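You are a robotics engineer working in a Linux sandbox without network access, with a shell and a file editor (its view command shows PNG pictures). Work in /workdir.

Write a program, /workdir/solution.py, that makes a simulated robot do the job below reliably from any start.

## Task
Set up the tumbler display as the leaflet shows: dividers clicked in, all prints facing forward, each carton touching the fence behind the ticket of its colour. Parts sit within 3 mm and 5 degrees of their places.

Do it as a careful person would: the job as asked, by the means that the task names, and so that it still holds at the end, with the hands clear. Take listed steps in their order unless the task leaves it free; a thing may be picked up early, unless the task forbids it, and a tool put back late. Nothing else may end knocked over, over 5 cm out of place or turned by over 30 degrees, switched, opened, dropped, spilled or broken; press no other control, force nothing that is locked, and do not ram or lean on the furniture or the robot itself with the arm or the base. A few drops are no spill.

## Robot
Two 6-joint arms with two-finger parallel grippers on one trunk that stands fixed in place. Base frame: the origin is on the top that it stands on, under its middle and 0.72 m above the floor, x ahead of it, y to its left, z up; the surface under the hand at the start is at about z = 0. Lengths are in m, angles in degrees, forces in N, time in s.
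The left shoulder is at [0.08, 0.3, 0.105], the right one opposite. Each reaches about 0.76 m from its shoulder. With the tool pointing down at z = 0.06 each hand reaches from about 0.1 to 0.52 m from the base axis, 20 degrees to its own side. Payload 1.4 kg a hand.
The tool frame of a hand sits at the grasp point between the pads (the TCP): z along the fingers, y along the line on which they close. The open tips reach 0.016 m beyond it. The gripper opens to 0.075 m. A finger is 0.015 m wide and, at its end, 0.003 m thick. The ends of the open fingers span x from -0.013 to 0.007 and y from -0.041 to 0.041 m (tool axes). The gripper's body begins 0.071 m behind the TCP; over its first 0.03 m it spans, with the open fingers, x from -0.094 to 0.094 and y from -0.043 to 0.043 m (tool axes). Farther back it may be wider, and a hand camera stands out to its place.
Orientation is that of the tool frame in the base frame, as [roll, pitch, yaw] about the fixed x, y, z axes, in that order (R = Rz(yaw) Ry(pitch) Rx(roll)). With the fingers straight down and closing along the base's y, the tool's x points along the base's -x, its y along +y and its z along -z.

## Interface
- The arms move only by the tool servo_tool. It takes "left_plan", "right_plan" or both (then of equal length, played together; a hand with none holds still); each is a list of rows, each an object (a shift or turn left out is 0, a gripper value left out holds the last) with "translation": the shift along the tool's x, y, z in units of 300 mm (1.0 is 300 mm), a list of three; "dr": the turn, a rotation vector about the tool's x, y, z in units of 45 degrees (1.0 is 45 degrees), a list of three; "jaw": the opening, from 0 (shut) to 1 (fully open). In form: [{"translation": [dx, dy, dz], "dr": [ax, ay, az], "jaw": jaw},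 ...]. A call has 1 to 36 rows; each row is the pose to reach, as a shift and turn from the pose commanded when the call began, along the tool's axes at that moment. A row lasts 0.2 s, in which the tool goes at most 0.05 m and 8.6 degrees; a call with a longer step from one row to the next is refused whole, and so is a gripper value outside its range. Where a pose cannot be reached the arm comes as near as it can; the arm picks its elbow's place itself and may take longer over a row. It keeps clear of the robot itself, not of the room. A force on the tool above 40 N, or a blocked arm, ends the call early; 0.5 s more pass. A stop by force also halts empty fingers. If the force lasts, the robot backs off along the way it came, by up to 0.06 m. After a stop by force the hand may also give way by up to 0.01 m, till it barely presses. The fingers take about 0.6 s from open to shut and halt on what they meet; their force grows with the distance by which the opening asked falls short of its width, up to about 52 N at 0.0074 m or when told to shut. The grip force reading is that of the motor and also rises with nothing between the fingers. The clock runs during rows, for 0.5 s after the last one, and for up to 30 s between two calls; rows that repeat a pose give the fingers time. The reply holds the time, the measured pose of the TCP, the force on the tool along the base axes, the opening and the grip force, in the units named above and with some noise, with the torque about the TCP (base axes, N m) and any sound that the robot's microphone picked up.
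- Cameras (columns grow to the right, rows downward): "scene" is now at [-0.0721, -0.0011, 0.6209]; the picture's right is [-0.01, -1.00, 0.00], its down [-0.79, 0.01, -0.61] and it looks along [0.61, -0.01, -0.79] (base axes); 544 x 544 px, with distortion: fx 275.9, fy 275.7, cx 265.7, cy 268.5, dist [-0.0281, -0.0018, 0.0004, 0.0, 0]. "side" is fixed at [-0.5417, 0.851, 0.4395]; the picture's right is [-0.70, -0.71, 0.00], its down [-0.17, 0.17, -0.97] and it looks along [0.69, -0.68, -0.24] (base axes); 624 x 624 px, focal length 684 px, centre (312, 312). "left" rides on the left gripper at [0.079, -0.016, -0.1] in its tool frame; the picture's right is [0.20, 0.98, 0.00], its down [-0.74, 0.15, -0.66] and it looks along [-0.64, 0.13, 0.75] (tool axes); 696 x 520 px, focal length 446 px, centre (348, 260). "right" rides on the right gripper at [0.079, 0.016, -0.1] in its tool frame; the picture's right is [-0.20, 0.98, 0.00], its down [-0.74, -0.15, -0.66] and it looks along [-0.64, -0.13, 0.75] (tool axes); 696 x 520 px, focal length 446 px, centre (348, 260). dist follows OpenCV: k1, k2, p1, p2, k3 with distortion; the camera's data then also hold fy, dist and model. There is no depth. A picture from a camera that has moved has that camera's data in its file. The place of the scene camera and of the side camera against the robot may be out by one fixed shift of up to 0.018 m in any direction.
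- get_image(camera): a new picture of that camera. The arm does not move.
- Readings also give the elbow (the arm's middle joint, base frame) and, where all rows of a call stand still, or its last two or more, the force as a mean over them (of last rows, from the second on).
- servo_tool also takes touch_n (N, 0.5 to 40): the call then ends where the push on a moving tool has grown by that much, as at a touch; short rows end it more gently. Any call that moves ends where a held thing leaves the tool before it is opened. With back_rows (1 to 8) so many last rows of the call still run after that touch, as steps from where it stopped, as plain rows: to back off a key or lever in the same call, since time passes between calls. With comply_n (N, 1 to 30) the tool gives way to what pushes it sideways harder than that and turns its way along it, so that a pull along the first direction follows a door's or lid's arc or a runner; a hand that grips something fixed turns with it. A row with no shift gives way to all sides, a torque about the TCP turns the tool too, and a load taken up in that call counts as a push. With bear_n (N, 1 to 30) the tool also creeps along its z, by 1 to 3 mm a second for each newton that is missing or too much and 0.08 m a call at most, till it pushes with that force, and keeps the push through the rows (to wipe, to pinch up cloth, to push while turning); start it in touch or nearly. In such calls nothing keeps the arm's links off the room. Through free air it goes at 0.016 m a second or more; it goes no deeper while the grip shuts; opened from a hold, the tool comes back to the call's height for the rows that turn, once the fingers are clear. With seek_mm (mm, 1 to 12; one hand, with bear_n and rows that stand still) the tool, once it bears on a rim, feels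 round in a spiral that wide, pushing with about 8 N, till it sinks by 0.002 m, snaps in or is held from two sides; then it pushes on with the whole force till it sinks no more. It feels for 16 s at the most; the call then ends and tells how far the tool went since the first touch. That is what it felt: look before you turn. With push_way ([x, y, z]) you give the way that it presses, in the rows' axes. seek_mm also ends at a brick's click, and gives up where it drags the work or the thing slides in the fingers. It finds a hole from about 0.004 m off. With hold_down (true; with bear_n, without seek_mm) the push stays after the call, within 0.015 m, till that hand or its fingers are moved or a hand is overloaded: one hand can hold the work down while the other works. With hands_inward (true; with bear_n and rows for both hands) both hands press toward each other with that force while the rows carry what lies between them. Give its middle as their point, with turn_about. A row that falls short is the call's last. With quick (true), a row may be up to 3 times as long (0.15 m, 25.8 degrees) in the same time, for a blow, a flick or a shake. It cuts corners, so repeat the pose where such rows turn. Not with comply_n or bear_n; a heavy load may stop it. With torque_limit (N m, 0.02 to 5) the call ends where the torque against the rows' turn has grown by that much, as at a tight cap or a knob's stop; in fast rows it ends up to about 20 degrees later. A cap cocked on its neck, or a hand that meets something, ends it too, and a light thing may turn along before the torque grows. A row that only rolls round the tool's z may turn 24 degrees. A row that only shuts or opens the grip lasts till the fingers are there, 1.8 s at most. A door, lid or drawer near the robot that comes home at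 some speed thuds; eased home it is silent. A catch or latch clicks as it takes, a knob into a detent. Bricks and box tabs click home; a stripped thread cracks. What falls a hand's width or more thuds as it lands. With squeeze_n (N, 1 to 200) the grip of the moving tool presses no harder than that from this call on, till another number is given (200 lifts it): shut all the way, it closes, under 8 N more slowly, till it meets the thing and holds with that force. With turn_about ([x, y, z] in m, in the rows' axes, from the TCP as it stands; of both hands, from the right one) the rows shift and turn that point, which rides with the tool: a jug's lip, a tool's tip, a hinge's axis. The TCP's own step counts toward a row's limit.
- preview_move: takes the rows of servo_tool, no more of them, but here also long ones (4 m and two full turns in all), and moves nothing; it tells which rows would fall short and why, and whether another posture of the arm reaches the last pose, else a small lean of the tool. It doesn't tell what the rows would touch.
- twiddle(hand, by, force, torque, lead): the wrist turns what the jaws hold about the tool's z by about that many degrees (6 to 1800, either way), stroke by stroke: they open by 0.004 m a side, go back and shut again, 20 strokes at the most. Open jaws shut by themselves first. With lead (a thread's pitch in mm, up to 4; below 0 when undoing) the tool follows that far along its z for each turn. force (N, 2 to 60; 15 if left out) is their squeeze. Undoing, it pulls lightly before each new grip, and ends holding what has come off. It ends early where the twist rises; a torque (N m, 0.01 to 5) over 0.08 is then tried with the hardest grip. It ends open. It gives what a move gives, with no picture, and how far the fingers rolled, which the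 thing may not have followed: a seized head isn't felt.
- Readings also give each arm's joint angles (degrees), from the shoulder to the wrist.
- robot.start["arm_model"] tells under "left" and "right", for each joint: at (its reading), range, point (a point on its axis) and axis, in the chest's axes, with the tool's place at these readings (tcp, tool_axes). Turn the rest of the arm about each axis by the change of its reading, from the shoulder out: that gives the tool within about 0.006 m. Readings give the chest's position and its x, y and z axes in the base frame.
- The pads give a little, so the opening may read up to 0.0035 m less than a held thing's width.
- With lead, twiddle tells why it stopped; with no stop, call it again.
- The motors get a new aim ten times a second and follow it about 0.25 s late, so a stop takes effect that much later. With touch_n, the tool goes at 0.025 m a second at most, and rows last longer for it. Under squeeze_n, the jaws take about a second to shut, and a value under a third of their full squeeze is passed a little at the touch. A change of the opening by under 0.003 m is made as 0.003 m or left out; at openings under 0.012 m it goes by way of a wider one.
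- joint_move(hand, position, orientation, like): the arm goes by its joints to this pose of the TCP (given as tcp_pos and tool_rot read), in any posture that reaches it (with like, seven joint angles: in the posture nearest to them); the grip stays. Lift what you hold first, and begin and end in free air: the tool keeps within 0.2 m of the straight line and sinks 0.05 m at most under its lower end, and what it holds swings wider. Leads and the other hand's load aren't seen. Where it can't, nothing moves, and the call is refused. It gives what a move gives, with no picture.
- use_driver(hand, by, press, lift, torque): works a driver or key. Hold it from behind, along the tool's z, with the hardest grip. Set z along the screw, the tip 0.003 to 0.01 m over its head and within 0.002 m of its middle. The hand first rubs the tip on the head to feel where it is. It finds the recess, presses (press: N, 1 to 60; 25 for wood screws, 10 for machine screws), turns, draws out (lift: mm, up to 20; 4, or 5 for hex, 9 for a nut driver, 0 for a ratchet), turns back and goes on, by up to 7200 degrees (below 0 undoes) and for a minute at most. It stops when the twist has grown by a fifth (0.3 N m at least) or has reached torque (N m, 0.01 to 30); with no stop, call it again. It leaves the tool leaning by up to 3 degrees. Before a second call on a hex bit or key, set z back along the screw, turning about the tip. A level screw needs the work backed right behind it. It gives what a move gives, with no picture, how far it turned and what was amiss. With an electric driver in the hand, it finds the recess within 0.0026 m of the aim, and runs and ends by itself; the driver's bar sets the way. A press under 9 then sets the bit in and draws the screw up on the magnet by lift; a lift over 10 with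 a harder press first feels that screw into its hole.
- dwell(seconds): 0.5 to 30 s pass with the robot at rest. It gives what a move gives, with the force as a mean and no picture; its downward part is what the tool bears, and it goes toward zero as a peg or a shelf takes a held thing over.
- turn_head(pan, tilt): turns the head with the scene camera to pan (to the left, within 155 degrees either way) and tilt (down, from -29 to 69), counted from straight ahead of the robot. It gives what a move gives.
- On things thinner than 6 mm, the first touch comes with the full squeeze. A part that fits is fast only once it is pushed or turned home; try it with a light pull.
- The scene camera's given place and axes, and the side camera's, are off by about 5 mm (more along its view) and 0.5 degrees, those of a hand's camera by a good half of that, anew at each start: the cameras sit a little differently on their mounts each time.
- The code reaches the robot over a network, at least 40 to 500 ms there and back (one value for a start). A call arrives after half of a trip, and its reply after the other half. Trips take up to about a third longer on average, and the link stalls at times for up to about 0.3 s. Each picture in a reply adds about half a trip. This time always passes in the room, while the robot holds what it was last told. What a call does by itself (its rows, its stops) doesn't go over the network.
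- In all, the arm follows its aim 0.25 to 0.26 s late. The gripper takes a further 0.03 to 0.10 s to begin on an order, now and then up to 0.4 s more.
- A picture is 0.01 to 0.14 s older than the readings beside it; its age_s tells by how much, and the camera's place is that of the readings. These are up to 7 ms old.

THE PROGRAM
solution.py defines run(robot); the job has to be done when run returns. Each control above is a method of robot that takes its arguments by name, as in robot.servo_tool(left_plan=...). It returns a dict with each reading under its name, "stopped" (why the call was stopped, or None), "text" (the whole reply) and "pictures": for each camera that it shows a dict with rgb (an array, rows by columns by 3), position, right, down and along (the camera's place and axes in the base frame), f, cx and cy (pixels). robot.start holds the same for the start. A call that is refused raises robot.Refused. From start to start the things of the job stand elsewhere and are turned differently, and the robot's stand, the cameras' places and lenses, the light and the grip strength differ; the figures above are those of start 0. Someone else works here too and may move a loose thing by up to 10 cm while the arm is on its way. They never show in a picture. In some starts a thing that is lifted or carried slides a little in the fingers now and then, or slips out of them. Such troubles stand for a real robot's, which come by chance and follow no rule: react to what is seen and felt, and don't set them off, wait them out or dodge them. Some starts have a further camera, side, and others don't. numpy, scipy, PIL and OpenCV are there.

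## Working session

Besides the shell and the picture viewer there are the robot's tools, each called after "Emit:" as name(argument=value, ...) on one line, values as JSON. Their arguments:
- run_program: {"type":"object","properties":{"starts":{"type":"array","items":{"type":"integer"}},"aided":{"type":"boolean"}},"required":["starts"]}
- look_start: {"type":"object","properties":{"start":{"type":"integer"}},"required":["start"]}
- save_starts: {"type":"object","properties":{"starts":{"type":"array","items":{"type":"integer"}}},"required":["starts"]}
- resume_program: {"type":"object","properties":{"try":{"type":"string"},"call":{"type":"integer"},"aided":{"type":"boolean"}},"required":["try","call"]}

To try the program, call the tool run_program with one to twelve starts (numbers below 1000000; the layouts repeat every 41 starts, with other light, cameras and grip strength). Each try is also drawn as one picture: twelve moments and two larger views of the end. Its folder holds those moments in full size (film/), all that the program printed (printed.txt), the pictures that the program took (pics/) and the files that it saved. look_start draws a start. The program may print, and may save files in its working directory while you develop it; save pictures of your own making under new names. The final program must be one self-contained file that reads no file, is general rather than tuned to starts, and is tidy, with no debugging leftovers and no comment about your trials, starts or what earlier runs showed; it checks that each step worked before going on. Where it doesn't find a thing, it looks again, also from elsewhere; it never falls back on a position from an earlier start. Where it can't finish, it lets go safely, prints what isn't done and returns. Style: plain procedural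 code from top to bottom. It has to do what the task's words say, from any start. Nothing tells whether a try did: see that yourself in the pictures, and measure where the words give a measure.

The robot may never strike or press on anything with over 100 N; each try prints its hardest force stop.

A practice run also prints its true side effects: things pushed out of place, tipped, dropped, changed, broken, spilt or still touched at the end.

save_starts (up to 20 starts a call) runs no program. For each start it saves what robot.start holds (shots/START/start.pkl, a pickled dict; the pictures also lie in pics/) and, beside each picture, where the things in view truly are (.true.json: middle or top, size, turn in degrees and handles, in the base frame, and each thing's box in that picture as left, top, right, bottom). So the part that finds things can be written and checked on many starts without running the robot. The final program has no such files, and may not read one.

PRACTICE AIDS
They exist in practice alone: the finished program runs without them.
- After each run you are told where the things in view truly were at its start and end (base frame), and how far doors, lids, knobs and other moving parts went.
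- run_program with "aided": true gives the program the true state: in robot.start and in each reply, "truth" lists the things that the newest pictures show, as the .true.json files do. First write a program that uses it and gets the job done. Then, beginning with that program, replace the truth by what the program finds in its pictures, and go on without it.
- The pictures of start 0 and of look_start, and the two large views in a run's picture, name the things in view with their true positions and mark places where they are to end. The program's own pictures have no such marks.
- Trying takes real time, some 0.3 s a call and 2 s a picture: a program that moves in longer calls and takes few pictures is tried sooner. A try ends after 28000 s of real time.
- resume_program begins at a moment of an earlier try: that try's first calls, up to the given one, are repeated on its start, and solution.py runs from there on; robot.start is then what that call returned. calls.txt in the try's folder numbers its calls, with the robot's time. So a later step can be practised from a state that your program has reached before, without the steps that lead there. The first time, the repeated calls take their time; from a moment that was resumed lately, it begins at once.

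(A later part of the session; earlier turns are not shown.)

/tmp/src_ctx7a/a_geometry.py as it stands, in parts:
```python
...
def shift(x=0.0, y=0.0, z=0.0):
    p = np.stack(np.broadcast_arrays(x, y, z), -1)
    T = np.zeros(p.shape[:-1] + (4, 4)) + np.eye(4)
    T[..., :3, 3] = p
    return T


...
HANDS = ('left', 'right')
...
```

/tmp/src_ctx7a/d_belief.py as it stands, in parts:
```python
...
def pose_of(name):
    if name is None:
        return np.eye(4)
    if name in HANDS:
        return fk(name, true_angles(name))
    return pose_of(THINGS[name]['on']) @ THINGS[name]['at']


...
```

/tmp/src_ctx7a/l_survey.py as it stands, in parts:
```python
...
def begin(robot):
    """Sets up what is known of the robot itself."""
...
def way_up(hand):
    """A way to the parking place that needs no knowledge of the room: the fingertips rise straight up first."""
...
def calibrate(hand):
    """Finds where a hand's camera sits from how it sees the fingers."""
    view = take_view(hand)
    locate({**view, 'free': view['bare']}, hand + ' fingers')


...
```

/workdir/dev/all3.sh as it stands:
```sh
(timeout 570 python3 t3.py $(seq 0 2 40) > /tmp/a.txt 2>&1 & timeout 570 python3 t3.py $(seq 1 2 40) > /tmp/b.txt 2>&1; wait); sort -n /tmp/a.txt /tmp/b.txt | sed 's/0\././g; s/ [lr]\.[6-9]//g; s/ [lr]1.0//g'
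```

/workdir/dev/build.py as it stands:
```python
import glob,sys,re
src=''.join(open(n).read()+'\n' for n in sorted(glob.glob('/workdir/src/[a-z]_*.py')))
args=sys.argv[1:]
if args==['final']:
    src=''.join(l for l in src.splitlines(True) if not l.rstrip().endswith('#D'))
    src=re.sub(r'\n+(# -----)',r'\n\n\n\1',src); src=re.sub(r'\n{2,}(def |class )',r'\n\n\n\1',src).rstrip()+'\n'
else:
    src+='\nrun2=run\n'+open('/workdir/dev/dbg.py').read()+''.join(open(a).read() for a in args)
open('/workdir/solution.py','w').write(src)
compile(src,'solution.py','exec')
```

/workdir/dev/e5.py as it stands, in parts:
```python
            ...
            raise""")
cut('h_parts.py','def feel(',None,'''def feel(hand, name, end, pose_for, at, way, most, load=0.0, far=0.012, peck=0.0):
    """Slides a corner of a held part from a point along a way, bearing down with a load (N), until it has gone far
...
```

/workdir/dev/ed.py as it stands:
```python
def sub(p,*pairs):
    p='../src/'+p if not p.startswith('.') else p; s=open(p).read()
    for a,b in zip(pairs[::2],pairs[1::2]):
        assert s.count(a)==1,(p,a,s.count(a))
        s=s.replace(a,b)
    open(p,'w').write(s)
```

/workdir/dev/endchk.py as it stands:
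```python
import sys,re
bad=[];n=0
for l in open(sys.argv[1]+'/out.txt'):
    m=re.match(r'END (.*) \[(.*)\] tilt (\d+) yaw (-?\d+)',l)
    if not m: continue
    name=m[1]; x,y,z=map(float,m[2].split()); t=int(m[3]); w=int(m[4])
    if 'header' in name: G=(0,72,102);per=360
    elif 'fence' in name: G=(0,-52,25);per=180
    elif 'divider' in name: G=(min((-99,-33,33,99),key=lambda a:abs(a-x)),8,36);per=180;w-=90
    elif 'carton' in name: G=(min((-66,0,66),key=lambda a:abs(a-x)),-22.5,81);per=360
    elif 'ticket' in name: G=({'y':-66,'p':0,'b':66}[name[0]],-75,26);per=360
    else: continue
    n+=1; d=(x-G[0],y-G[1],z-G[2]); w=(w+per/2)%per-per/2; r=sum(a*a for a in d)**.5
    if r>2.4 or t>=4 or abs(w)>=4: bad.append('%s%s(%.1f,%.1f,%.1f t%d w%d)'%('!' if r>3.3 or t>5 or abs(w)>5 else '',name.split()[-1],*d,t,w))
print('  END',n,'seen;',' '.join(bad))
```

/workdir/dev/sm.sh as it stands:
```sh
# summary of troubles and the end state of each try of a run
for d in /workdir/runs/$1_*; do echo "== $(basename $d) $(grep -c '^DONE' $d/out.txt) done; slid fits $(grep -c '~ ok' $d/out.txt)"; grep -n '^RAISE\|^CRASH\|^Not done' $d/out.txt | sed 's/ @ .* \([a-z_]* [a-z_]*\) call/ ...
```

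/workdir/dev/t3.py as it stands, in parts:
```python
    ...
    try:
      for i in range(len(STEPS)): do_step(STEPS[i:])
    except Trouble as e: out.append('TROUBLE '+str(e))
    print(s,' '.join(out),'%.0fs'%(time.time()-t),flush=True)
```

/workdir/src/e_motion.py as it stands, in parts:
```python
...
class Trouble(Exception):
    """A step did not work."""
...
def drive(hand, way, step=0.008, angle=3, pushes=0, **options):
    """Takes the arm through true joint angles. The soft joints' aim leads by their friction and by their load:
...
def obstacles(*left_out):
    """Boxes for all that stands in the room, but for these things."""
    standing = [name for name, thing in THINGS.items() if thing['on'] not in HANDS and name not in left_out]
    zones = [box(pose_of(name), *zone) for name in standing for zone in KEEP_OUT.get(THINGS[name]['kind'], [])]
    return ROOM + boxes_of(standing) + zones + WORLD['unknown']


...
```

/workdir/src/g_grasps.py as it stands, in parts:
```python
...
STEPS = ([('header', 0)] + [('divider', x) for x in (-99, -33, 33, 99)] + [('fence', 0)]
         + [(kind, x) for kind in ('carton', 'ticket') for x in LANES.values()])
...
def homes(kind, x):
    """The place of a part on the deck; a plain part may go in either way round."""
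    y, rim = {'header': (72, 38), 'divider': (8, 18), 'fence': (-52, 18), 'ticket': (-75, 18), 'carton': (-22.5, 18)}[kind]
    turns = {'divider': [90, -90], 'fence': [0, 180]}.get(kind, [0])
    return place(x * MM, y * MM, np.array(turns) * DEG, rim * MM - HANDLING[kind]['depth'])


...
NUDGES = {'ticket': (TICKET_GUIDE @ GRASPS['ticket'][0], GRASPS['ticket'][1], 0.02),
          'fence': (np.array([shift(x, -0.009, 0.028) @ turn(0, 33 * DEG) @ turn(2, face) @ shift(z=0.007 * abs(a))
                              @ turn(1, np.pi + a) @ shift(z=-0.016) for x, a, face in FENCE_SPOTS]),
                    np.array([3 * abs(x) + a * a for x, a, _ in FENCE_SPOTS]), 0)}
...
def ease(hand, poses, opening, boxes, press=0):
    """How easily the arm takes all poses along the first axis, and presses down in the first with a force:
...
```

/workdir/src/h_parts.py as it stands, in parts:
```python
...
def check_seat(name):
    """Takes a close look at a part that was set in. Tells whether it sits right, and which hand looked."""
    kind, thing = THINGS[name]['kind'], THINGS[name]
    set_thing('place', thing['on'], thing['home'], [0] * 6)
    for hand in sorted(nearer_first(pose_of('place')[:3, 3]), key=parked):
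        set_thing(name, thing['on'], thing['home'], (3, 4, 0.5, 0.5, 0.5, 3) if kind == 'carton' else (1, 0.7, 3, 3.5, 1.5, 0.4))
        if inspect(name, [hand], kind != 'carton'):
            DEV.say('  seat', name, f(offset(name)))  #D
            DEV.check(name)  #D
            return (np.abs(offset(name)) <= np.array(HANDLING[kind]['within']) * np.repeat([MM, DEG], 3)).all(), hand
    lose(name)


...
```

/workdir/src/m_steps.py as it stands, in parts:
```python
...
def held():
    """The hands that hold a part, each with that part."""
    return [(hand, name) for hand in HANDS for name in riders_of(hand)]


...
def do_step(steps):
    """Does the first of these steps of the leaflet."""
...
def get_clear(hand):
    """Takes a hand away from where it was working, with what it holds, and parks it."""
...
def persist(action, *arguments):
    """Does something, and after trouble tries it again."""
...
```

```bash
cd /workdir/dev; cat > ../src/z_run.py <<'E'

def set_up(steps):
    """Works off the steps. The display is looked over once the cartons are in, and again at the end."""
    for hand in HANDS:
        drive(hand, way_up(hand), 0.025, 7)
        calibrate(hand)
    persist(get_to_know)
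    for _ in range(2 * len(STEPS)):
        persist(do_step, steps)
        if steps.pop(0)[0] == 'carton' and steps == STEPS[-3:] or not steps:
            steps[:0] = persist(review)
        if not steps:
            return
    raise Trouble('parts keep coming out of place')


def run(robot):
    begin(robot)
    steps = list(STEPS)
    try:
        set_up(steps)
        print('The display is set up.')
    except (Trouble, robot.Refused) as trouble:
        left = ', '.join(f'the {kind} at {x} mm' for kind, x in steps)
        print(f'Not done: {left or "the last check"} ({trouble}).')
    for hand, name in held():
        with suppress(Trouble):
            persist(put_back, hand, name)
    for hand in HANDS:
        get_clear(hand)
E
python3 - <<'E'
from ed import sub
sub('h_parts.py',"(3, 4, 0.5, 0.5, 0.5, 3) if kind","(3, 7, 0.5, 0.5, 0.5, 3) if kind")
sub('./t3.py',"      for i in range(len(STEPS)): do_step(STEPS[i:])","""      for i in range(len(STEPS)):
        do_step(STEPS[i:])
        if i in (8,11):
            tools=pose_of('deck')@homes('fence',0)[0]@NUDGES['fence'][0]
            out.append('F%.1f'%max(ease(h,np.stack([tools,shift(z=.03)@tools]),0,obstacles('fence')).max() for h in HANDS))""")
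E
python3 build.py; bash all3.sh 2>&1 | sed 's/\[[^]]*\]/D/g' | cut -c1-100 | paste - - | column -t -s$'\t' | cut -c1-200
```

```text
bash: column: command not found
```

```bash
sort -n /tmp/a.txt /tmp/b.txt | sed 's/0\././g; s/ [lr]\.[6-9]//g; s/ [lr]1.0//g; s/\[[^]]*\]/D/g; s/ [0-9]*s$//' | cut -c1-70 | paste - - -
```

```text
0 D t t t F1.0 F1.0	1 D r.5 l.3 t t F1.0 r.5 F1.0	2 t D l.2 r.5 t t t t t F1.0 F1.0
3 D r.5 r.5 t r.1 F1.0 D D F1.0	4 D r.5 t r.2 F1.0 D F1.0	5 t t l-inf TROUBLE no hand can bring the header to its place
6 D D r.3 t t F1.0 r.4 D l-inf TROUBLE no hand can bring the ticket 1 	7 D t t F1.0 F1.0	8 D t t t F1.0 F1.0
9 D t t F1.0 F.9	10 D t t t F1.0 F1.0	11 D l.5 r.5 t F1.0 F.9
12 D D r.2 l.5 D t t t F1.0 F1.0	13 D t t t F1.0 F1.0	14 D t t t F1.0 F1.0
15 D t t t F1.0 F.4	16 D l.4 t r.5 F1.0 D r.4 l-inf TROUBLE no hand can bring the ticket 1	17 D t t F1.0 D F1.0
18 t D r.5 t t t F1.0 r.5 F1.0	19 D r.5 t t F1.0 D F1.0	20 D t t F1.0 F1.0
21 D t t t F1.0 F1.0	22 D D t t F1.0 F1.0	23 D t t t F1.0 F1.0
24 D r.5 r.5 r.3 F1.0 D r.5 F1.0	25 D t t F1.0 F.9	26 D t F1.0 F1.0
27 D t t t F1.0 F1.0	28 t t t F1.0 r.4 D F1.0	29 D r.5 t F1.0 F1.0
30 D t t r.5 F1.0 F1.0	31 D t t F1.0 F1.0	32 D D l.5 t t r.4 D t F1.0 F1.0
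33 D r.5 t t t F1.0 F1.0	34 D D r.5 t F1.0 D F1.0	35 D t t F1.0 F1.0
36 D t t t t F1.0 F1.0	37 D D r.5 t F1.0 D F1.0	38 D t t t F1.0 F1.0
39 D l.5 l.5 t t F1.0 F.9	40 D l.5 r.4 t F1.0 F1.0	
```

```bash
cd /workdir/dev; python3 build.py; rm -rf /tmp/src_ctx7b; cp -r ../src /tmp/src_ctx7b
```

```text
(no output)
```

Emit:
run_program(starts=[205,208,207,212], aided=true)

```text
start 205: the program ran to its end; ended at 1363 s after 862 calls; force stops 1, the hardest at 40 N; side effects: none; picture: runs/028_start205/film.png
truly, at the start (base frame, m): display deck middle [0.279, 0.031, 0.019], turned -168.0 degrees; front fence middle [0.438, 0.3, 0.023], turned -90.0 degrees; header board middle [0.484, 0.3, 0.1], turned -90.0 degrees; little tumbler carton middle [0.463, -0.308, 0.063], turned 82.0 degrees; yellow price ticket middle [0.27, -0.28, 0.024], turned -90.0 degrees; little tumbler carton middle [0.423, -0.399, 0.063], turned -14.0 degrees; pink price ticket middle [0.27, -0.342, 0.024], turned -90.0 degrees; little tumbler carton middle [0.424, -0.199, 0.063], turned -18.0 degrees; blue price ticket middle [0.27, -0.218, 0.024], turned -90.0 degrees; lane divider middle [0.31, 0.33, 0.034], turned -90.0 degrees; lane divider middle [0.31, 0.29, 0.034], turned -90.0 degrees; lane divider middle [0.31, 0.25, 0.034], turned -90.0 degrees; lane divider middle [0.31, 0.21, 0.034], turned -90.0 degrees; leaflet middle [0.696, -0.102, 0.133], turned -87.0 degrees
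truly, at the end (base frame, m): display deck middle [0.307, 0.0, 0.019], turned -143.0 degrees; front fence middle [0.276, 0.042, 0.025], turned -143.0 degrees; header board middle [0.352, -0.06, 0.102], turned -143.0 degrees; little tumbler carton middle [0.348, 0.056, 0.081], turned -143.0 degrees; yellow price ticket middle [0.27, -0.28, 0.024], turned -90.0 degrees; little tumbler carton middle [0.423, -0.399, 0.063], turned -14.0 degrees; pink price ticket middle [0.27, -0.342, 0.024], turned -90.0 degrees; little tumbler carton middle [0.424, -0.199, 0.063], turned -18.0 degrees; blue price ticket middle [0.27, -0.218, 0.024], turned -90.0 degrees; lane divider middle [0.233, -0.066, 0.036], turned -143.0 degrees; lane divider middle [0.286, -0.027, 0.036], turned -143.0 degrees; lane divider middle [0.391, 0.053, 0.036], turned -143.0 degrees; lane divider middle [0.339, 0.013, 0.036], turned -143.0 degrees

start 208: the program ran to its end; ended at 2761 s after 2064 calls; force stops 1, the hardest at 40 N; side effects: none; picture: runs/028_start208/film.png
truly, at the start (base frame, m): display deck middle [0.311, -0.156, 0.019], turned -84.0 degrees; front fence middle [0.338, 0.15, 0.023], turned -90.0 degrees; header board middle [0.384, 0.15, 0.1], turned -90.0 degrees; little tumbler carton middle [0.415, -0.436, 0.063], turned 83.0 degrees; yellow price ticket middle [0.17, -0.43, 0.024], turned -90.0 degrees; little tumbler carton middle [0.282, -0.507, 0.063], turned 37.0 degrees; pink price ticket middle [0.17, -0.492, 0.024], turned -90.0 degrees; little tumbler carton middle [0.321, -0.35, 0.063], turned 23.0 degrees; blue price ticket middle [0.17, -0.368, 0.024], turned -90.0 degrees; lane divider middle [0.21, 0.18, 0.034], turned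 -90.0 degrees; lane divider middle [0.21, 0.14, 0.034], turned -90.0 degrees; lane divider middle [0.21, 0.1, 0.034], turned -90.0 degrees; lane divider middle [0.21, 0.06, 0.034], turned -90.0 degrees; tumbler shipping case middle [0.6, 0.36, 0.068], turned -87.0 degrees; leaflet middle [0.558, -0.138, 0.133], turned -98.0 degrees
truly, at the end (base frame, m): display deck middle [0.277, -0.157, 0.019], turned -171.0 degrees; front fence middle [0.27, -0.106, 0.025], turned 9.0 degrees; header board middle [0.288, -0.231, 0.102], turned -171.0 degrees; little tumbler carton middle [0.338, -0.125, 0.081], turned -171.0 degrees; yellow price ticket middle [0.332, -0.074, 0.026], turned -171.0 degrees; little tumbler carton middle [0.272, -0.135, 0.081], turned -171.0 degrees; pink price ticket middle [0.266, -0.083, 0.026], turned -171.0 degrees; little tumbler carton middle [0.207, -0.145, 0.081], turned -171.0 degrees; blue price ticket middle [0.201, -0.093, 0.026], turned -171.0 degrees; lane divider middle [0.376, -0.15, 0.036], turned -172.0 degrees; lane divider middle [0.246, -0.17, 0.036], turned -171.0 degrees; lane divider middle [0.311, -0.16, 0.036], turned -171.0 degrees; lane divider middle [0.181, -0.18, 0.036], turned -172.0 degrees

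start 207: the program ran to its end; ended at 2169 s after 1887 calls; force stops 0; side effects: none; picture: runs/028_start207/film.png
truly, at the start (base frame, m): display deck middle [0.265, -0.278, 0.019], turned 15.0 degrees; front fence middle [0.388, 0.0, 0.023], turned -90.0 degrees; header board middle [0.434, 0.0, 0.1], turned -90.0 degrees; little tumbler carton middle [0.432, -0.626, 0.063], turned 94.0 degrees; yellow price ticket middle [0.22, -0.58, 0.024], turned -90.0 degrees; little tumbler carton middle [0.308, -0.586, 0.063], turned 119.0 degrees; pink price ticket middle [0.22, -0.642, 0.024], turned -90.0 degrees; little tumbler carton middle [0.301, -0.452, 0.063], turned 121.0 degrees; blue price ticket middle [0.22, -0.518, 0.024], turned -90.0 degrees; lane divider middle [0.26, 0.03, 0.034], turned -90.0 degrees; lane divider middle [0.26, -0.01, 0.034], turned -90.0 degrees; lane divider middle [0.26, -0.05, 0.034], turned -90.0 degrees; lane divider middle [0.26, -0.09, 0.034], turned -90.0 degrees; leaflet middle [0.573, -0.355, 0.133], turned -82.0 degrees; tumbler shipping case middle [0.65, 0.21, 0.068], turned -87.0 degrees
truly, at the end (base frame, m): display deck middle [0.312, -0.358, 0.019], turned 112.0 degrees; front fence middle [0.388, 0.0, 0.023], turned -90.0 degrees; header board middle [0.247, -0.384, 0.102], turned 112.0 degrees; little tumbler carton middle [0.432, -0.626, 0.063], turned 94.0 degrees; yellow price ticket middle [0.22, -0.58, 0.024], turned -90.0 degrees; little tumbler carton middle [0.308, -0.586, 0.063], turned 119.0 degrees; pink price ticket middle [0.22, -0.642, 0.024], turned -90.0 degrees; little tumbler carton middle [0.17, 0.156, 0.063], turned -116.0 degrees; blue price ticket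 middle [0.22, -0.518, 0.024], turned -90.0 degrees; lane divider middle [0.26, 0.031, 0.034], turned -90.0 degrees; lane divider middle [0.292, -0.331, 0.036], turned 112.0 degrees; lane divider middle [0.317, -0.392, 0.036], turned 112.0 degrees; lane divider middle [0.341, -0.453, 0.036], turned 112.0 degrees

start 212: the program ran to its end; ended at 1550 s after 1068 calls; force stops 0; side effects: none; picture: runs/028_start212/film.png
truly, at the start (base frame, m): display deck middle [0.242, 0.031, 0.019], turned -158.0 degrees; front fence middle [0.438, 0.3, 0.023], turned -90.0 degrees; header board middle [0.484, 0.3, 0.1], turned -90.0 degrees; little tumbler carton middle [0.397, -0.28, 0.063], turned 149.0 degrees; yellow price ticket middle [0.27, -0.28, 0.024], turned -90.0 degrees; little tumbler carton middle [0.362, -0.413, 0.063], turned 14.0 degrees; pink price ticket middle [0.27, -0.342, 0.024], turned -90.0 degrees; little tumbler carton middle [0.453, -0.105, 0.063], turned -73.0 degrees; blue price ticket middle [0.27, -0.218, 0.024], turned -90.0 degrees; lane divider middle [0.31, 0.33, 0.034], turned -90.0 degrees; lane divider middle [0.31, 0.29, 0.034], turned -90.0 degrees; lane divider middle [0.31, 0.25, 0.034], turned -90.0 degrees; lane divider middle [0.31, 0.21, 0.034], turned -90.0 degrees; leaflet middle [0.638, -0.2, 0.133], turned -86.0 degrees
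truly, at the end (base frame, m): display deck middle [0.269, 0.014, 0.019], turned -157.0 degrees; front fence middle [0.249, 0.062, 0.025], turned -157.0 degrees; header board middle [0.298, -0.054, 0.102], turned -157.0 degrees; little tumbler carton middle [0.323, 0.06, 0.081], turned -157.0 degrees; yellow price ticket middle [0.302, 0.108, 0.026], turned -157.0 degrees; little tumbler carton middle [0.261, 0.035, 0.081], turned -157.0 degrees; pink price ticket middle [0.241, 0.083, 0.026], turned -157.0 degrees; little tumbler carton middle [0.2, 0.01, 0.081], turned -157.0 degrees; blue price ticket middle [0.18, 0.058, 0.026], turned -157.0 degrees; lane divider middle [0.242, -0.006, 0.036], turned -157.0 degrees; lane divider middle [0.181, -0.032, 0.036], turned -157.0 degrees; lane divider middle [0.364, 0.045, 0.036], turned -157.0 degrees; lane divider middle [0.303, 0.019, 0.036], turned -157.0 degrees
```

```bash
cd /workdir; bash dev/sm.sh 028 150 12 | cut -c1-260; for r in runs/028_*; do echo $r attempts $(grep -c 'feel \[0 0 -1\]' $r/out.txt) felt $(grep -c 'felt.*True' $r/out.txt) nudges $(grep -c NUDGE $r/out.txt); done
```

```text
== 028_start205 6 done; slid fits 3
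524:RAISE 1 the yellow carton does not sit right @ shelve release 476
591:RAISE 2 the yellow carton does not sit right @ shelve release 531
657:RAISE 3 the yellow carton does not sit right @ shelve release 588
724:RAISE 4 the yellow carton does not sit right @ shelve release 640
790:RAISE 5 the yellow carton does not sit right @ shelve release 691
857:RAISE 6 the yellow carton does not sit right @ shelve release 745
923:RAISE 7 the yellow carton does not sit right @ shelve release 798
991:RAISE 8 the yellow carton does not sit right @ shelve release 856
993:RAISE 9 the yellow carton does not sit right @ set_up persist 856
994:Not done: the carton at -66 mm, the carton at 0 mm, the carton at 66 mm, the ticket at -66 mm, the ticket at 0 mm, the ticket at 66 mm (the yellow
  END 12 seen; fence(-0.5,-0.2,0.0 t5 w0) board(0.2,3.0,0.0 t2 w0) carton(-0.4,2.5,0.0 t0 w0) !ticket(264.1,276.4,-2.0 t0 w53) !carton(81.5,411.0,-18.0 t0 w129) !ticket(235.4,325.9,-2.0 t0 w53) !carton(26.3,251.8,-18.0 t0 w125) !ticket(94.7,226.8,-2.0 t0 w53)
== 028_start207 4 done; slid fits 0
72:RAISE 1 the deck is not where it was @ close_on lose 28
412:RAISE 2 the header does not find its slot @ insert find_slot 413
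714:RAISE 3 the divider 4 does not find its slot @ insert find_slot 728
813:RAISE 4 the divider 4 does not find its slot @ insert find_slot 844
915:RAISE 5 the divider 4 does not find its slot @ insert find_slot 970
1085:RAISE 6 the divider 4 does not find its slot @ insert find_slot 1186
1183:RAISE 7 the divider 4 does not find its slot @ insert find_slot 1306
1286:RAISE 8 the divider 4 does not find its slot @ insert find_slot 1428
1455:RAISE 9 the divider 4 sticks on the rim of its slot @ set_in insert 1627
1570:RAISE 10 the divider 4 does not find its slot @ insert find_slot 1786
1572:RAISE 11 the divider 4 does not find its slot @ set_up persist 1786
1573:Not done: the divider at 99 mm, the fence at 0 mm, the carton at -66 mm, the carton at 0 mm, the carton at 66 mm, the ticket at -66 mm, the ticke
  END 12 seen; !fence(303.5,-152.6,-2.0 t0 w-22) !carton(-227.4,11.6,-18.0 t0 w-18) !ticket(-105.4,243.5,-2.0 t0 w158) !carton(-143.9,111.6,-18.0 t0 w7) !ticket(-228.9,266.7,-2.0 t0 w158) !carton(463.8,-38.4,-18.0 t0 w132) !ticket(-179.9,220.2,-2.0 t0 w158) !d
== 028_start208 13 done; slid fits 1
152:RAISE 1 the ticket rack is nowhere to be seen @ get_to_know survey 44
472:RAISE 2 the divider 3 does not find its slot @ insert find_slot 382
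567:RAISE 3 the divider 3 does not find its slot @ insert find_slot 479
669:RAISE 4 the divider 3 does not find its slot @ insert find_slot 593
995:RAISE 5 the header is not where it was @ close_on lose 912
1112:RAISE 6 the divider 1 does not find its slot @ insert find_slot 1055
1491:RAISE 7 no hand can bring the blue carton to its place @ do_step fetch 1470
  END 12 seen; board(0.7,2.8,0.0 t2 w0)
== 028_start212 14 done; slid fits 2
368:RAISE 1 the fence is not where it was @ close_on lose 318
1058:RAISE 2 the pink carton is not where it was @ close_on lose 862
  END 12 seen; ticket(-1.1,1.4,0.0 t5 w0)
runs/028_start205 attempts 17 felt 6 nudges 0
runs/028_start207 attempts 48 felt 8 nudges 0
runs/028_start208 attempts 41 felt 10 nudges 5
runs/028_start212 attempts 15 felt 9 nudges 5
```

```bash
cd /workdir; ls; ls runs | tail -8; wc -l src/*; cat dev/sm.sh
```

```text
dev
pics
runs
shots
solution.py
src
start0
tab.py
026_start220
027_start205
027_start208
027_start220
028_start205
028_start207
028_start208
028_start212
   184 src/a_geometry.py
    87 src/b_shapes.py
   183 src/c_vision.py
   161 src/d_belief.py
   232 src/e_motion.py
    57 src/f_looking.py
   160 src/f_search.py
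   138 src/g_grasps.py
   286 src/h_parts.py
    97 src/i_cartons.py
   178 src/j_deck.py
   140 src/l_survey.py
   151 src/m_steps.py
    30 src/z_run.py
  2084 total
# summary of troubles and the end state of each try of a run
for d in /workdir/runs/$1_*; do echo "== $(basename $d) $(grep -c '^DONE' $d/out.txt) done; slid fits $(grep -c '~ ok' $d/out.txt)"; grep -n '^RAISE\|^CRASH\|^Not done' $d/out.txt | sed 's/ @ .* \([a-z_]* [a-z_]*\) call/ @ \1/' | cut -c1-${2:-130} | head -${3:-8}; python3 /workdir/dev/endchk.py $d; done
```

```bash
cd /workdir; cat src/h_parts.py
```

```text
# ---------------------------------------------------------------- taking and setting the parts
# The thing 'place' is where the held part is to go: on the deck, or back in its rack.

CARTON_SQUEEZE = 9


def lose(name):
    THINGS[name]['lost'] = True
    raise Trouble(f'the {name} is not where it was')


def upright(name):
    """A thing's pose, but for the lean of a small plate in its slot: closing fingers take that out."""
    T = pose_of(name)
    return T if THINGS[name]['kind'] == 'header' else place(*T[:2, 3], yaw_of(T), T[2, 3])


def close_on(hand, name, chosen, thickness):
    """Comes up to a thing, looking as it goes, and grips it with the chosen grasp. Gives that grasp's pose."""
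    kind, base = THINGS[name]['kind'], THINGS[name]['on']
    grasp, _, away = (part[chosen] for part in GRASPS[kind])
    travel(hand, reach(hand, upright(name) @ grasp @ away), HANDLING[kind]['opening'])
    doubt(name, IN_SLOT if base else ON_TABLE)
    for ahead in (0.5, 0):
        if name not in look([hand], *[base] * bool(base), name):
            lose(name)
        ARMS[hand]['away'] = shift(*away[:3, 3] * (1 - ahead))
        if glide(hand, [upright(name) @ grasp @ shift(*away[:3, 3] * k) for k in (ahead + 0.4, ahead)]):
            raise Trouble(f'the hand met something on its way to the {name}')
    stop = grip(hand, 0, CARTON_SQUEEZE if kind == 'carton' else 200)
    DEV.say('  gripped', ARMS[hand]['width'], f(inv(pose_of(name) @ grasp) @ pose_of(hand)))  #D
    if stop or not max(EMPTY, thickness - 0.0035) < ARMS[hand]['width'] < thickness + 0.002:
        grip(hand, HANDLING[kind]['opening'])
        lose(name)
    return grasp


def let_go(hand, opening):
    """Opens the fingers and draws the hand back the way it came."""
    grip(hand, opening)
    away, ARMS[hand]['away'] = ARMS[hand]['away'], None
    glide(hand, [pose_of(hand) @ away])


def take(hand, name, chosen):
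    """Takes a part with this grasp and lifts it out."""
    kind = THINGS[name]['kind']
    THINGS[name]['tried'][HANDS.index(hand), 0, chosen] += 0.15 * (kind != 'carton')
    grasp = close_on(hand, name, chosen, SIZE[kind][1] * MM)
    start = upright(name)
    lift = HANDLING[kind]['lift'] + (kind in ('header', 'carton') and THINGS[name]['on'] == 'deck') * 0.02
    x, _, z, _, pitch, _ = twist(inv(grasp) @ inv(start) @ pose_of(hand))
    held = grasp @ shift(x, 0, z) @ turn(1, pitch)
    set_thing(name, hand, inv(held), [0] * 6, retries=0)
    if glide(hand, [start @ shift(z=lift) @ held]):
        raise Trouble(f'the {name} did not come out')
    slid(name, (2.5, 0.3, 2.5, 0.5, 2, 0.5))
    look([hand], name)


def tool_for(name, T):
    """The tool's pose with a held part at the pose T against its place."""
    return pose_of('place') @ T @ inv(THINGS[name]['at'])


def put(hand, name, stages, end=0, step=0.003):
    """Takes a held part through stages against its place: a pose each, and the force (N)
    with which the middle or an end of its foot is to push there."""
    foot, stages = pose_of('place') @ shift(end * HANDLING[THINGS[name]['kind']]['foot'] / 2), stages[:1] + stages
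    stop = glide(hand, [tool_for(name, T) for T, _ in stages], step, [push(force, foot) for _, force in stages], angle=1.2)
    if stop:
        raise Trouble(f'with the {name}: {stop}')


def offset(name, end=0):
    """Where the middle or an end of a part's foot is against its place, and how it is turned."""
    corner = shift(end * HANDLING[THINGS[name]['kind']]['foot'] / 2)
    return twist(inv(pose_of('place') @ corner) @ pose_of(name) @ corner)


def measure(eyes, name, end=0):
    """Looks at a part and at what it is to go into, and gives its offset."""
    base = THINGS['place']['on']
    if THINGS[name]['on'] in HANDS:
        slid(name, IN_HAND)
    found = look(eyes, base, name)
    for thing in (base, name):
        if thing not in found and thing not in look({*eyes, 'scene'}, thing):
            lose(thing)
    DEV.say('  offset', f(offset(name, end)), 'sd', f(np.sqrt(np.diag(doubt_between(name, base, pose_of(name))))), [ARMS[h]['force'] for h in HANDS if riders_of(h)])  #D
    DEV.check(name)  #D
    return offset(name, end)


def hover(hand, name, T):
    """Brings a held part to a pose against its place and the other hand to where it sees that.
    Gives the cameras to look with."""
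    travel(hand, reach(hand, tool_for(name, T)))
    watching = watch(other(hand), name, THINGS['place']['on'])
    return [other(hand)] * watching + [hand] + ['scene'] * (name == 'header' or not watching)


def feel(hand, name, end, pose_for, at, way, most, load=0.0, far=0.012, peck=0.0):
    """Slides a corner of a held part from a point along a way, bearing down with a load (N), until it has gone far
    or holds against the most push. Gives where it got to, and whether it was held. With a peck (N) the corner is
    pressed down wherever it catches, and counts as held only if it then sinks."""
    way, force = np.array(way), 0.0
    if peck:
        put(hand, name, [(pose_for(at), (0, 0, -peck))], end)
    start = now = offset(name, end)[:3]
    for _ in range(30):
        here = at + way * ((now - at) @ way)
        put(hand, name, [(pose_for(here + 0.0015 * way), force * way - (0, 0, load))], end)
        before, now = now, offset(name, end)[:3]
        gone = (now - before) @ way
        DEV.trail.append(np.r_[now / MM, force])  #D
        if peck and (now[2] < max(start[2], before[2] - 0.0006) or force > 1.2):
            here = at + way * ((now - at) @ way - 0.0005 * force)
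            put(hand, name, [(pose_for(here), -0.4 * way - (0, 0, peck))], end)
            DEV.trail.append(np.r_[offset(name, end)[:3] / MM, -peck])  #D
            if offset(name, end)[2] < start[2] - 0.0017:
                DEV.felt(way, start, True)  #D
                return offset(name, end)[:3], True
        force = max(0.0, force + 0.5 * (gone < 0.0007) - 0.4 * (gone > 0.0025))
        if force > most or (now - start) @ way > far:
            break
    DEV.felt(way, start, force > most and not peck)  #D
    return now, force > most and not peck


def bearable(name, end):
    """The pushes (N) along a held plate and down that a corner of its foot takes without its turning in the fingers."""
    x, _, z = inv(THINGS[name]['at'])[:3, 3]
    return np.clip(0.22 / z, 1.4, 2.4), np.clip(0.25 / abs(end * HANDLING[THINGS[name]['kind']]['foot'] / 2 - x), 2, 3.5)


def find_slot(hand, name):
    """Lowers one corner of a held plate beside its slot, and feels for the slot and then for its end.
    The place is moved to where it was felt. Gives that end and the side that the plate leans to."""
    kind, goal, rim = THINGS[name]['kind'], THINGS['place']['at'], THINGS['place']['depth']
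    ways = [(end, side) for end in (-1, 1) for side in (-1, 1) if kind != 'ticket' or side < 0]
    q = ik(hand, np.array([[tool_for(name, entering(kind, *way, (0, 0, z))) for way in ways] for z in (rim + 0.02, rim - 0.005)]))
    room = np.minimum(clearance(hand, q, hand_balls(hand, 0.004), obstacles()) / MM, slack(q)).min(0)
    liking = [2 * bearable(name, end)[1] + 2 * end * goal[1, 0] - 3 * side * goal[1, 1] * (kind == 'fence') for end, side in ways]
    end, side = ways[(np.minimum(room, 12) + liking - 20 * (room < 0)).argmax()]
    DEV.say('  ways', g(room), end, side, g(bearable(name, end)))  #D
    pose_for, inset = partial(entering, kind, end, side), 0.005 - 0.002 * (end * goal[1, 0] < -0.5)
    along, down = bearable(name, end)
    eyes = hover(hand, name, pose_for((-end * inset, -side * 0.003, rim + 0.03)))
    for back in (0.003, 0.0045, 0.002, 0.006):
        measure(eyes, name, end)
        at = np.array([-end * inset, -side * back, rim + 0.007])
        glide(hand, [tool_for(name, pose_for(at + (0, 0, z))) for z in (0.006, 0.003)], 0.005)
        measure(eyes, name, end)
        settle(hand, tool_for(name, pose_for(at)), (pose_of('place') @ shift(end * HANDLING[kind]['foot'] / 2))[:3, 3] + (0, 0, at[2]))
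        top, rests = feel(hand, name, end, pose_for, at, (0, 0, -1), 1.4, far=0.014)
        at[2] = top[2] - 0.001
        now, sunk = feel(hand, name, end, pose_for, at, (0, side, 0), 3.4, 1.3, back + 0.005, down) if rests else (top, False)
        if sunk and abs(now[1]) < 0.0045:
            at[1:] = now[1], top[2] - HANDLING[kind]['deep']
            now, stops = feel(hand, name, end, pose_for, at, (end, 0, 0), along, 0.8, inset + 0.007)
            put(hand, name, [(pose_for((now[0], *at[1:])), (0, 0, -1.5))], end)
            now = offset(name, end)[:3]
            DEV.say('  felt', f(now - (0, 0, rim)), 'top', f(top - (0, 0, rim)), stops)  #D
            if stops and now[2] < top[2] - 0.0012:
                THINGS['place']['at'] = goal @ shift(end * max(end * now[0] - 0.0008, -0.0025), now[1], top[2] - rim)
                return end, side
        glide(hand, [shift(z=rim + 0.014 - offset(name, end)[2]) @ pose_of(hand)], 0.005)
    raise Trouble(f'the {name} does not find its slot')


def check_seat(name):
    """Takes a close look at a part that was set in. Tells whether it sits right, and which hand looked."""
    kind, thing = THINGS[name]['kind'], THINGS[name]
    set_thing('place', thing['on'], thing['home'], [0] * 6)
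    for hand in sorted(nearer_first(pose_of('place')[:3, 3]), key=parked):
        set_thing(name, thing['on'], thing['home'], (3, 7, 0.5, 0.5, 0.5, 3) if kind == 'carton' else (1, 0.7, 3, 3.5, 1.5, 0.4))
        if inspect(name, [hand], kind != 'carton'):
            DEV.say('  seat', name, f(offset(name)))  #D
            DEV.check(name)  #D
            return (np.abs(offset(name)) <= np.array(HANDLING[kind]['within']) * np.repeat([MM, DEG], 3)).all(), hand
    lose(name)


def release(hand, name):
    """Lets a part go in its place and checks that it sits there."""
    set_thing(name, THINGS['place']['on'], THINGS[name]['home'], IN_SLOT)
    let_go(hand, HANDLING[THINGS[name]['kind']]['loose'])
    if not check_seat(name)[0]:
        raise Trouble(f'the {name} does not sit right')


def insert(hand, name):
    """Sets a held plate into its slot and presses it home; a divider must click."""
    kind, rim = THINGS[name]['kind'], THINGS['place']['depth']
    ARMS[hand]['heard'] = ''
    end, side = find_slot(hand, name)
    force = (end * 0.8 * bearable(name, end)[0], 0, -1.5)
    put(hand, name, [(entering(kind, end, side, (end * 0.001, 0, rim - deep), tilt, lean), force)
                     for deep, tilt, lean in ((0.006, 1, 1), (0.006, 1, 0), (0.008, 0, 0))] + [(np.eye(4), (0, 0, -2))], end)
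    DEV.say('  level', f(offset(name)))  #D
    if max(offset(name, end)[2] for end in (-1, 1)) > rim - 0.001:
        raise Trouble(f'the {name} sticks on the rim of its slot')
    clicks, before = kind == 'divider' and THINGS['place']['on'] == 'deck', 2
    for force in (12, 18, 24, 30, 35) if clicks else (4, 7, 11):
        put(hand, name, [(np.eye(4), (0, 0, -before)), (np.eye(4), (0, 0, -force))])
        DEV.say('  press', force, f(offset(name)), ARMS[hand]['force'], [x for x in ARMS[hand]['heard'].splitlines() if 'heard' in x])  #D
        before, home = force, 'snap' in ARMS[hand]['heard'] if clicks else offset(name)[2] < 0.001
        if home:
            break
    put(hand, name, [(np.eye(4), (0, 0, -force)) for force in (before, 1, 0)], step=0.006)
    if not home and (clicks or offset(name)[2] > rim / 2):
        raise Trouble(f'the {name} does not go home')
    release(hand, name)


def lean_of(hand, name):
    """How far a seated plate leans forward in the play of its slot, as a hand's camera sees it."""
    thing = THINGS[name]
    set_thing(name, thing['on'], thing['home'], (0.7, 0.4, 0.5, 4, 0.3, 0.3))
    lean = twist(inv(thing['home']) @ thing['at'])[3] if name in look([hand], thing['on'], name) else 0
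    DEV.say('  lean', g(lean / DEG))  #D
    DEV.check(name)  #D
    return lean


def stand_up(hand, name, guide):
    """Nudges a plate until it stands upright in its slot, with the tool at about this pose against its place:
    a ticket between the opened fingers, the fence with the shut ones from the front."""
    ticket = THINGS[name]['kind'] == 'ticket'
    ARMS[hand]['away'] = inv(guide) @ shift(0, 0 if ticket else -0.012, 0.03) @ guide
    if ticket:
        glide(hand, [pose_of('place') @ shift(y=y) @ guide for y in (0.002, -0.002, 0.001, 0)], 0.002, opening=0.011)
        grip(hand, 0.007)
    for _ in range(4 if ticket else 6):
        settle(hand, pose_of('place') @ guide, (pose_of('place') @ guide)[:3, 3])
        lean = lean_of(hand, name)
        if (abs(lean) if ticket else lean) < 2.5 * DEG:
            break
        guide = shift(y=np.clip(lean * 0.03, -0.002, 0.002)) @ guide
    let_go(hand, 0.018 * ticket)


def straighten(name):
    """Looks at a ticket or the fence and nudges it for as long as it leans in the play of its slot.
    Tells whether it sits there."""
    kind = THINGS[name]['kind']
    guides, dislike, opening = NUDGES[kind]
    for more in (True, True, True, False):
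        seated, eye = check_seat(name)
        if seated and abs(lean_of(eye, name)) < 3.3 * DEG:
            break
        tools = pose_of('place') @ guides
        eases = np.array([ease(hand, np.stack([tools, shift(z=0.03) @ tools]), opening, obstacles(name)) for hand in HANDS])
        if not more or eases.max() <= 0:
            print(f'The {name} may lean in its slot.')
            break
        k, chosen = np.unravel_index(np.where(eases > 0, eases - 0.5 * dislike, -9).argmax(), eases.shape)
        hand, guide = HANDS[k], guides[chosen]
        DEV.say('NUDGE', name, hand, f(guide), eases.max())  #D
        park(other(hand))
        travel(hand, reach(hand, pose_of('place') @ shift(z=0.03) @ guide), opening)
        ARMS[hand]['away'] = inv(guide) @ shift(z=0.03) @ guide
        for z in (0.016, 0):
            look([hand], THINGS[name]['on'], name)
            settle(hand, pose_of('place') @ shift(z=z) @ guide, pose_of('place')[:3, 3] + (0, 0, 0.03 + z))
        stand_up(hand, name, guide)
    return seated


def insert_ticket(hand, name):
    """Puts a ticket's foot into its slot, then stands it up with the opened fingers, so that it drops home."""
    rim = THINGS['place']['depth']
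    end, side = find_slot(hand, name)
    put(hand, name, [(entering('ticket', end, side, (end * 0.001, 0, rim - 0.004), tilt), (end * 1.5, 0, -1.5)) for tilt in (1, 0, 0)], end)
    DEV.say('  level', f(offset(name)))  #D
    if max(offset(name, end)[2] for end in (-1, 1)) > rim - 0.0008:
        raise Trouble(f'the {name} sticks on the rim of its slot')
    put(hand, name, [(inv(pose_of('place')) @ pose_of(name), (0, 0, 0))])
    guide = TICKET_GUIDE @ inv(THINGS[name]['at'])
    set_thing(name, THINGS['place']['on'], THINGS[name]['home'], IN_SLOT)
    grip(hand, 0.008)
    stand_up(hand, name, guide)
    if not straighten(name):
        raise Trouble(f'the {name} does not sit right')
```

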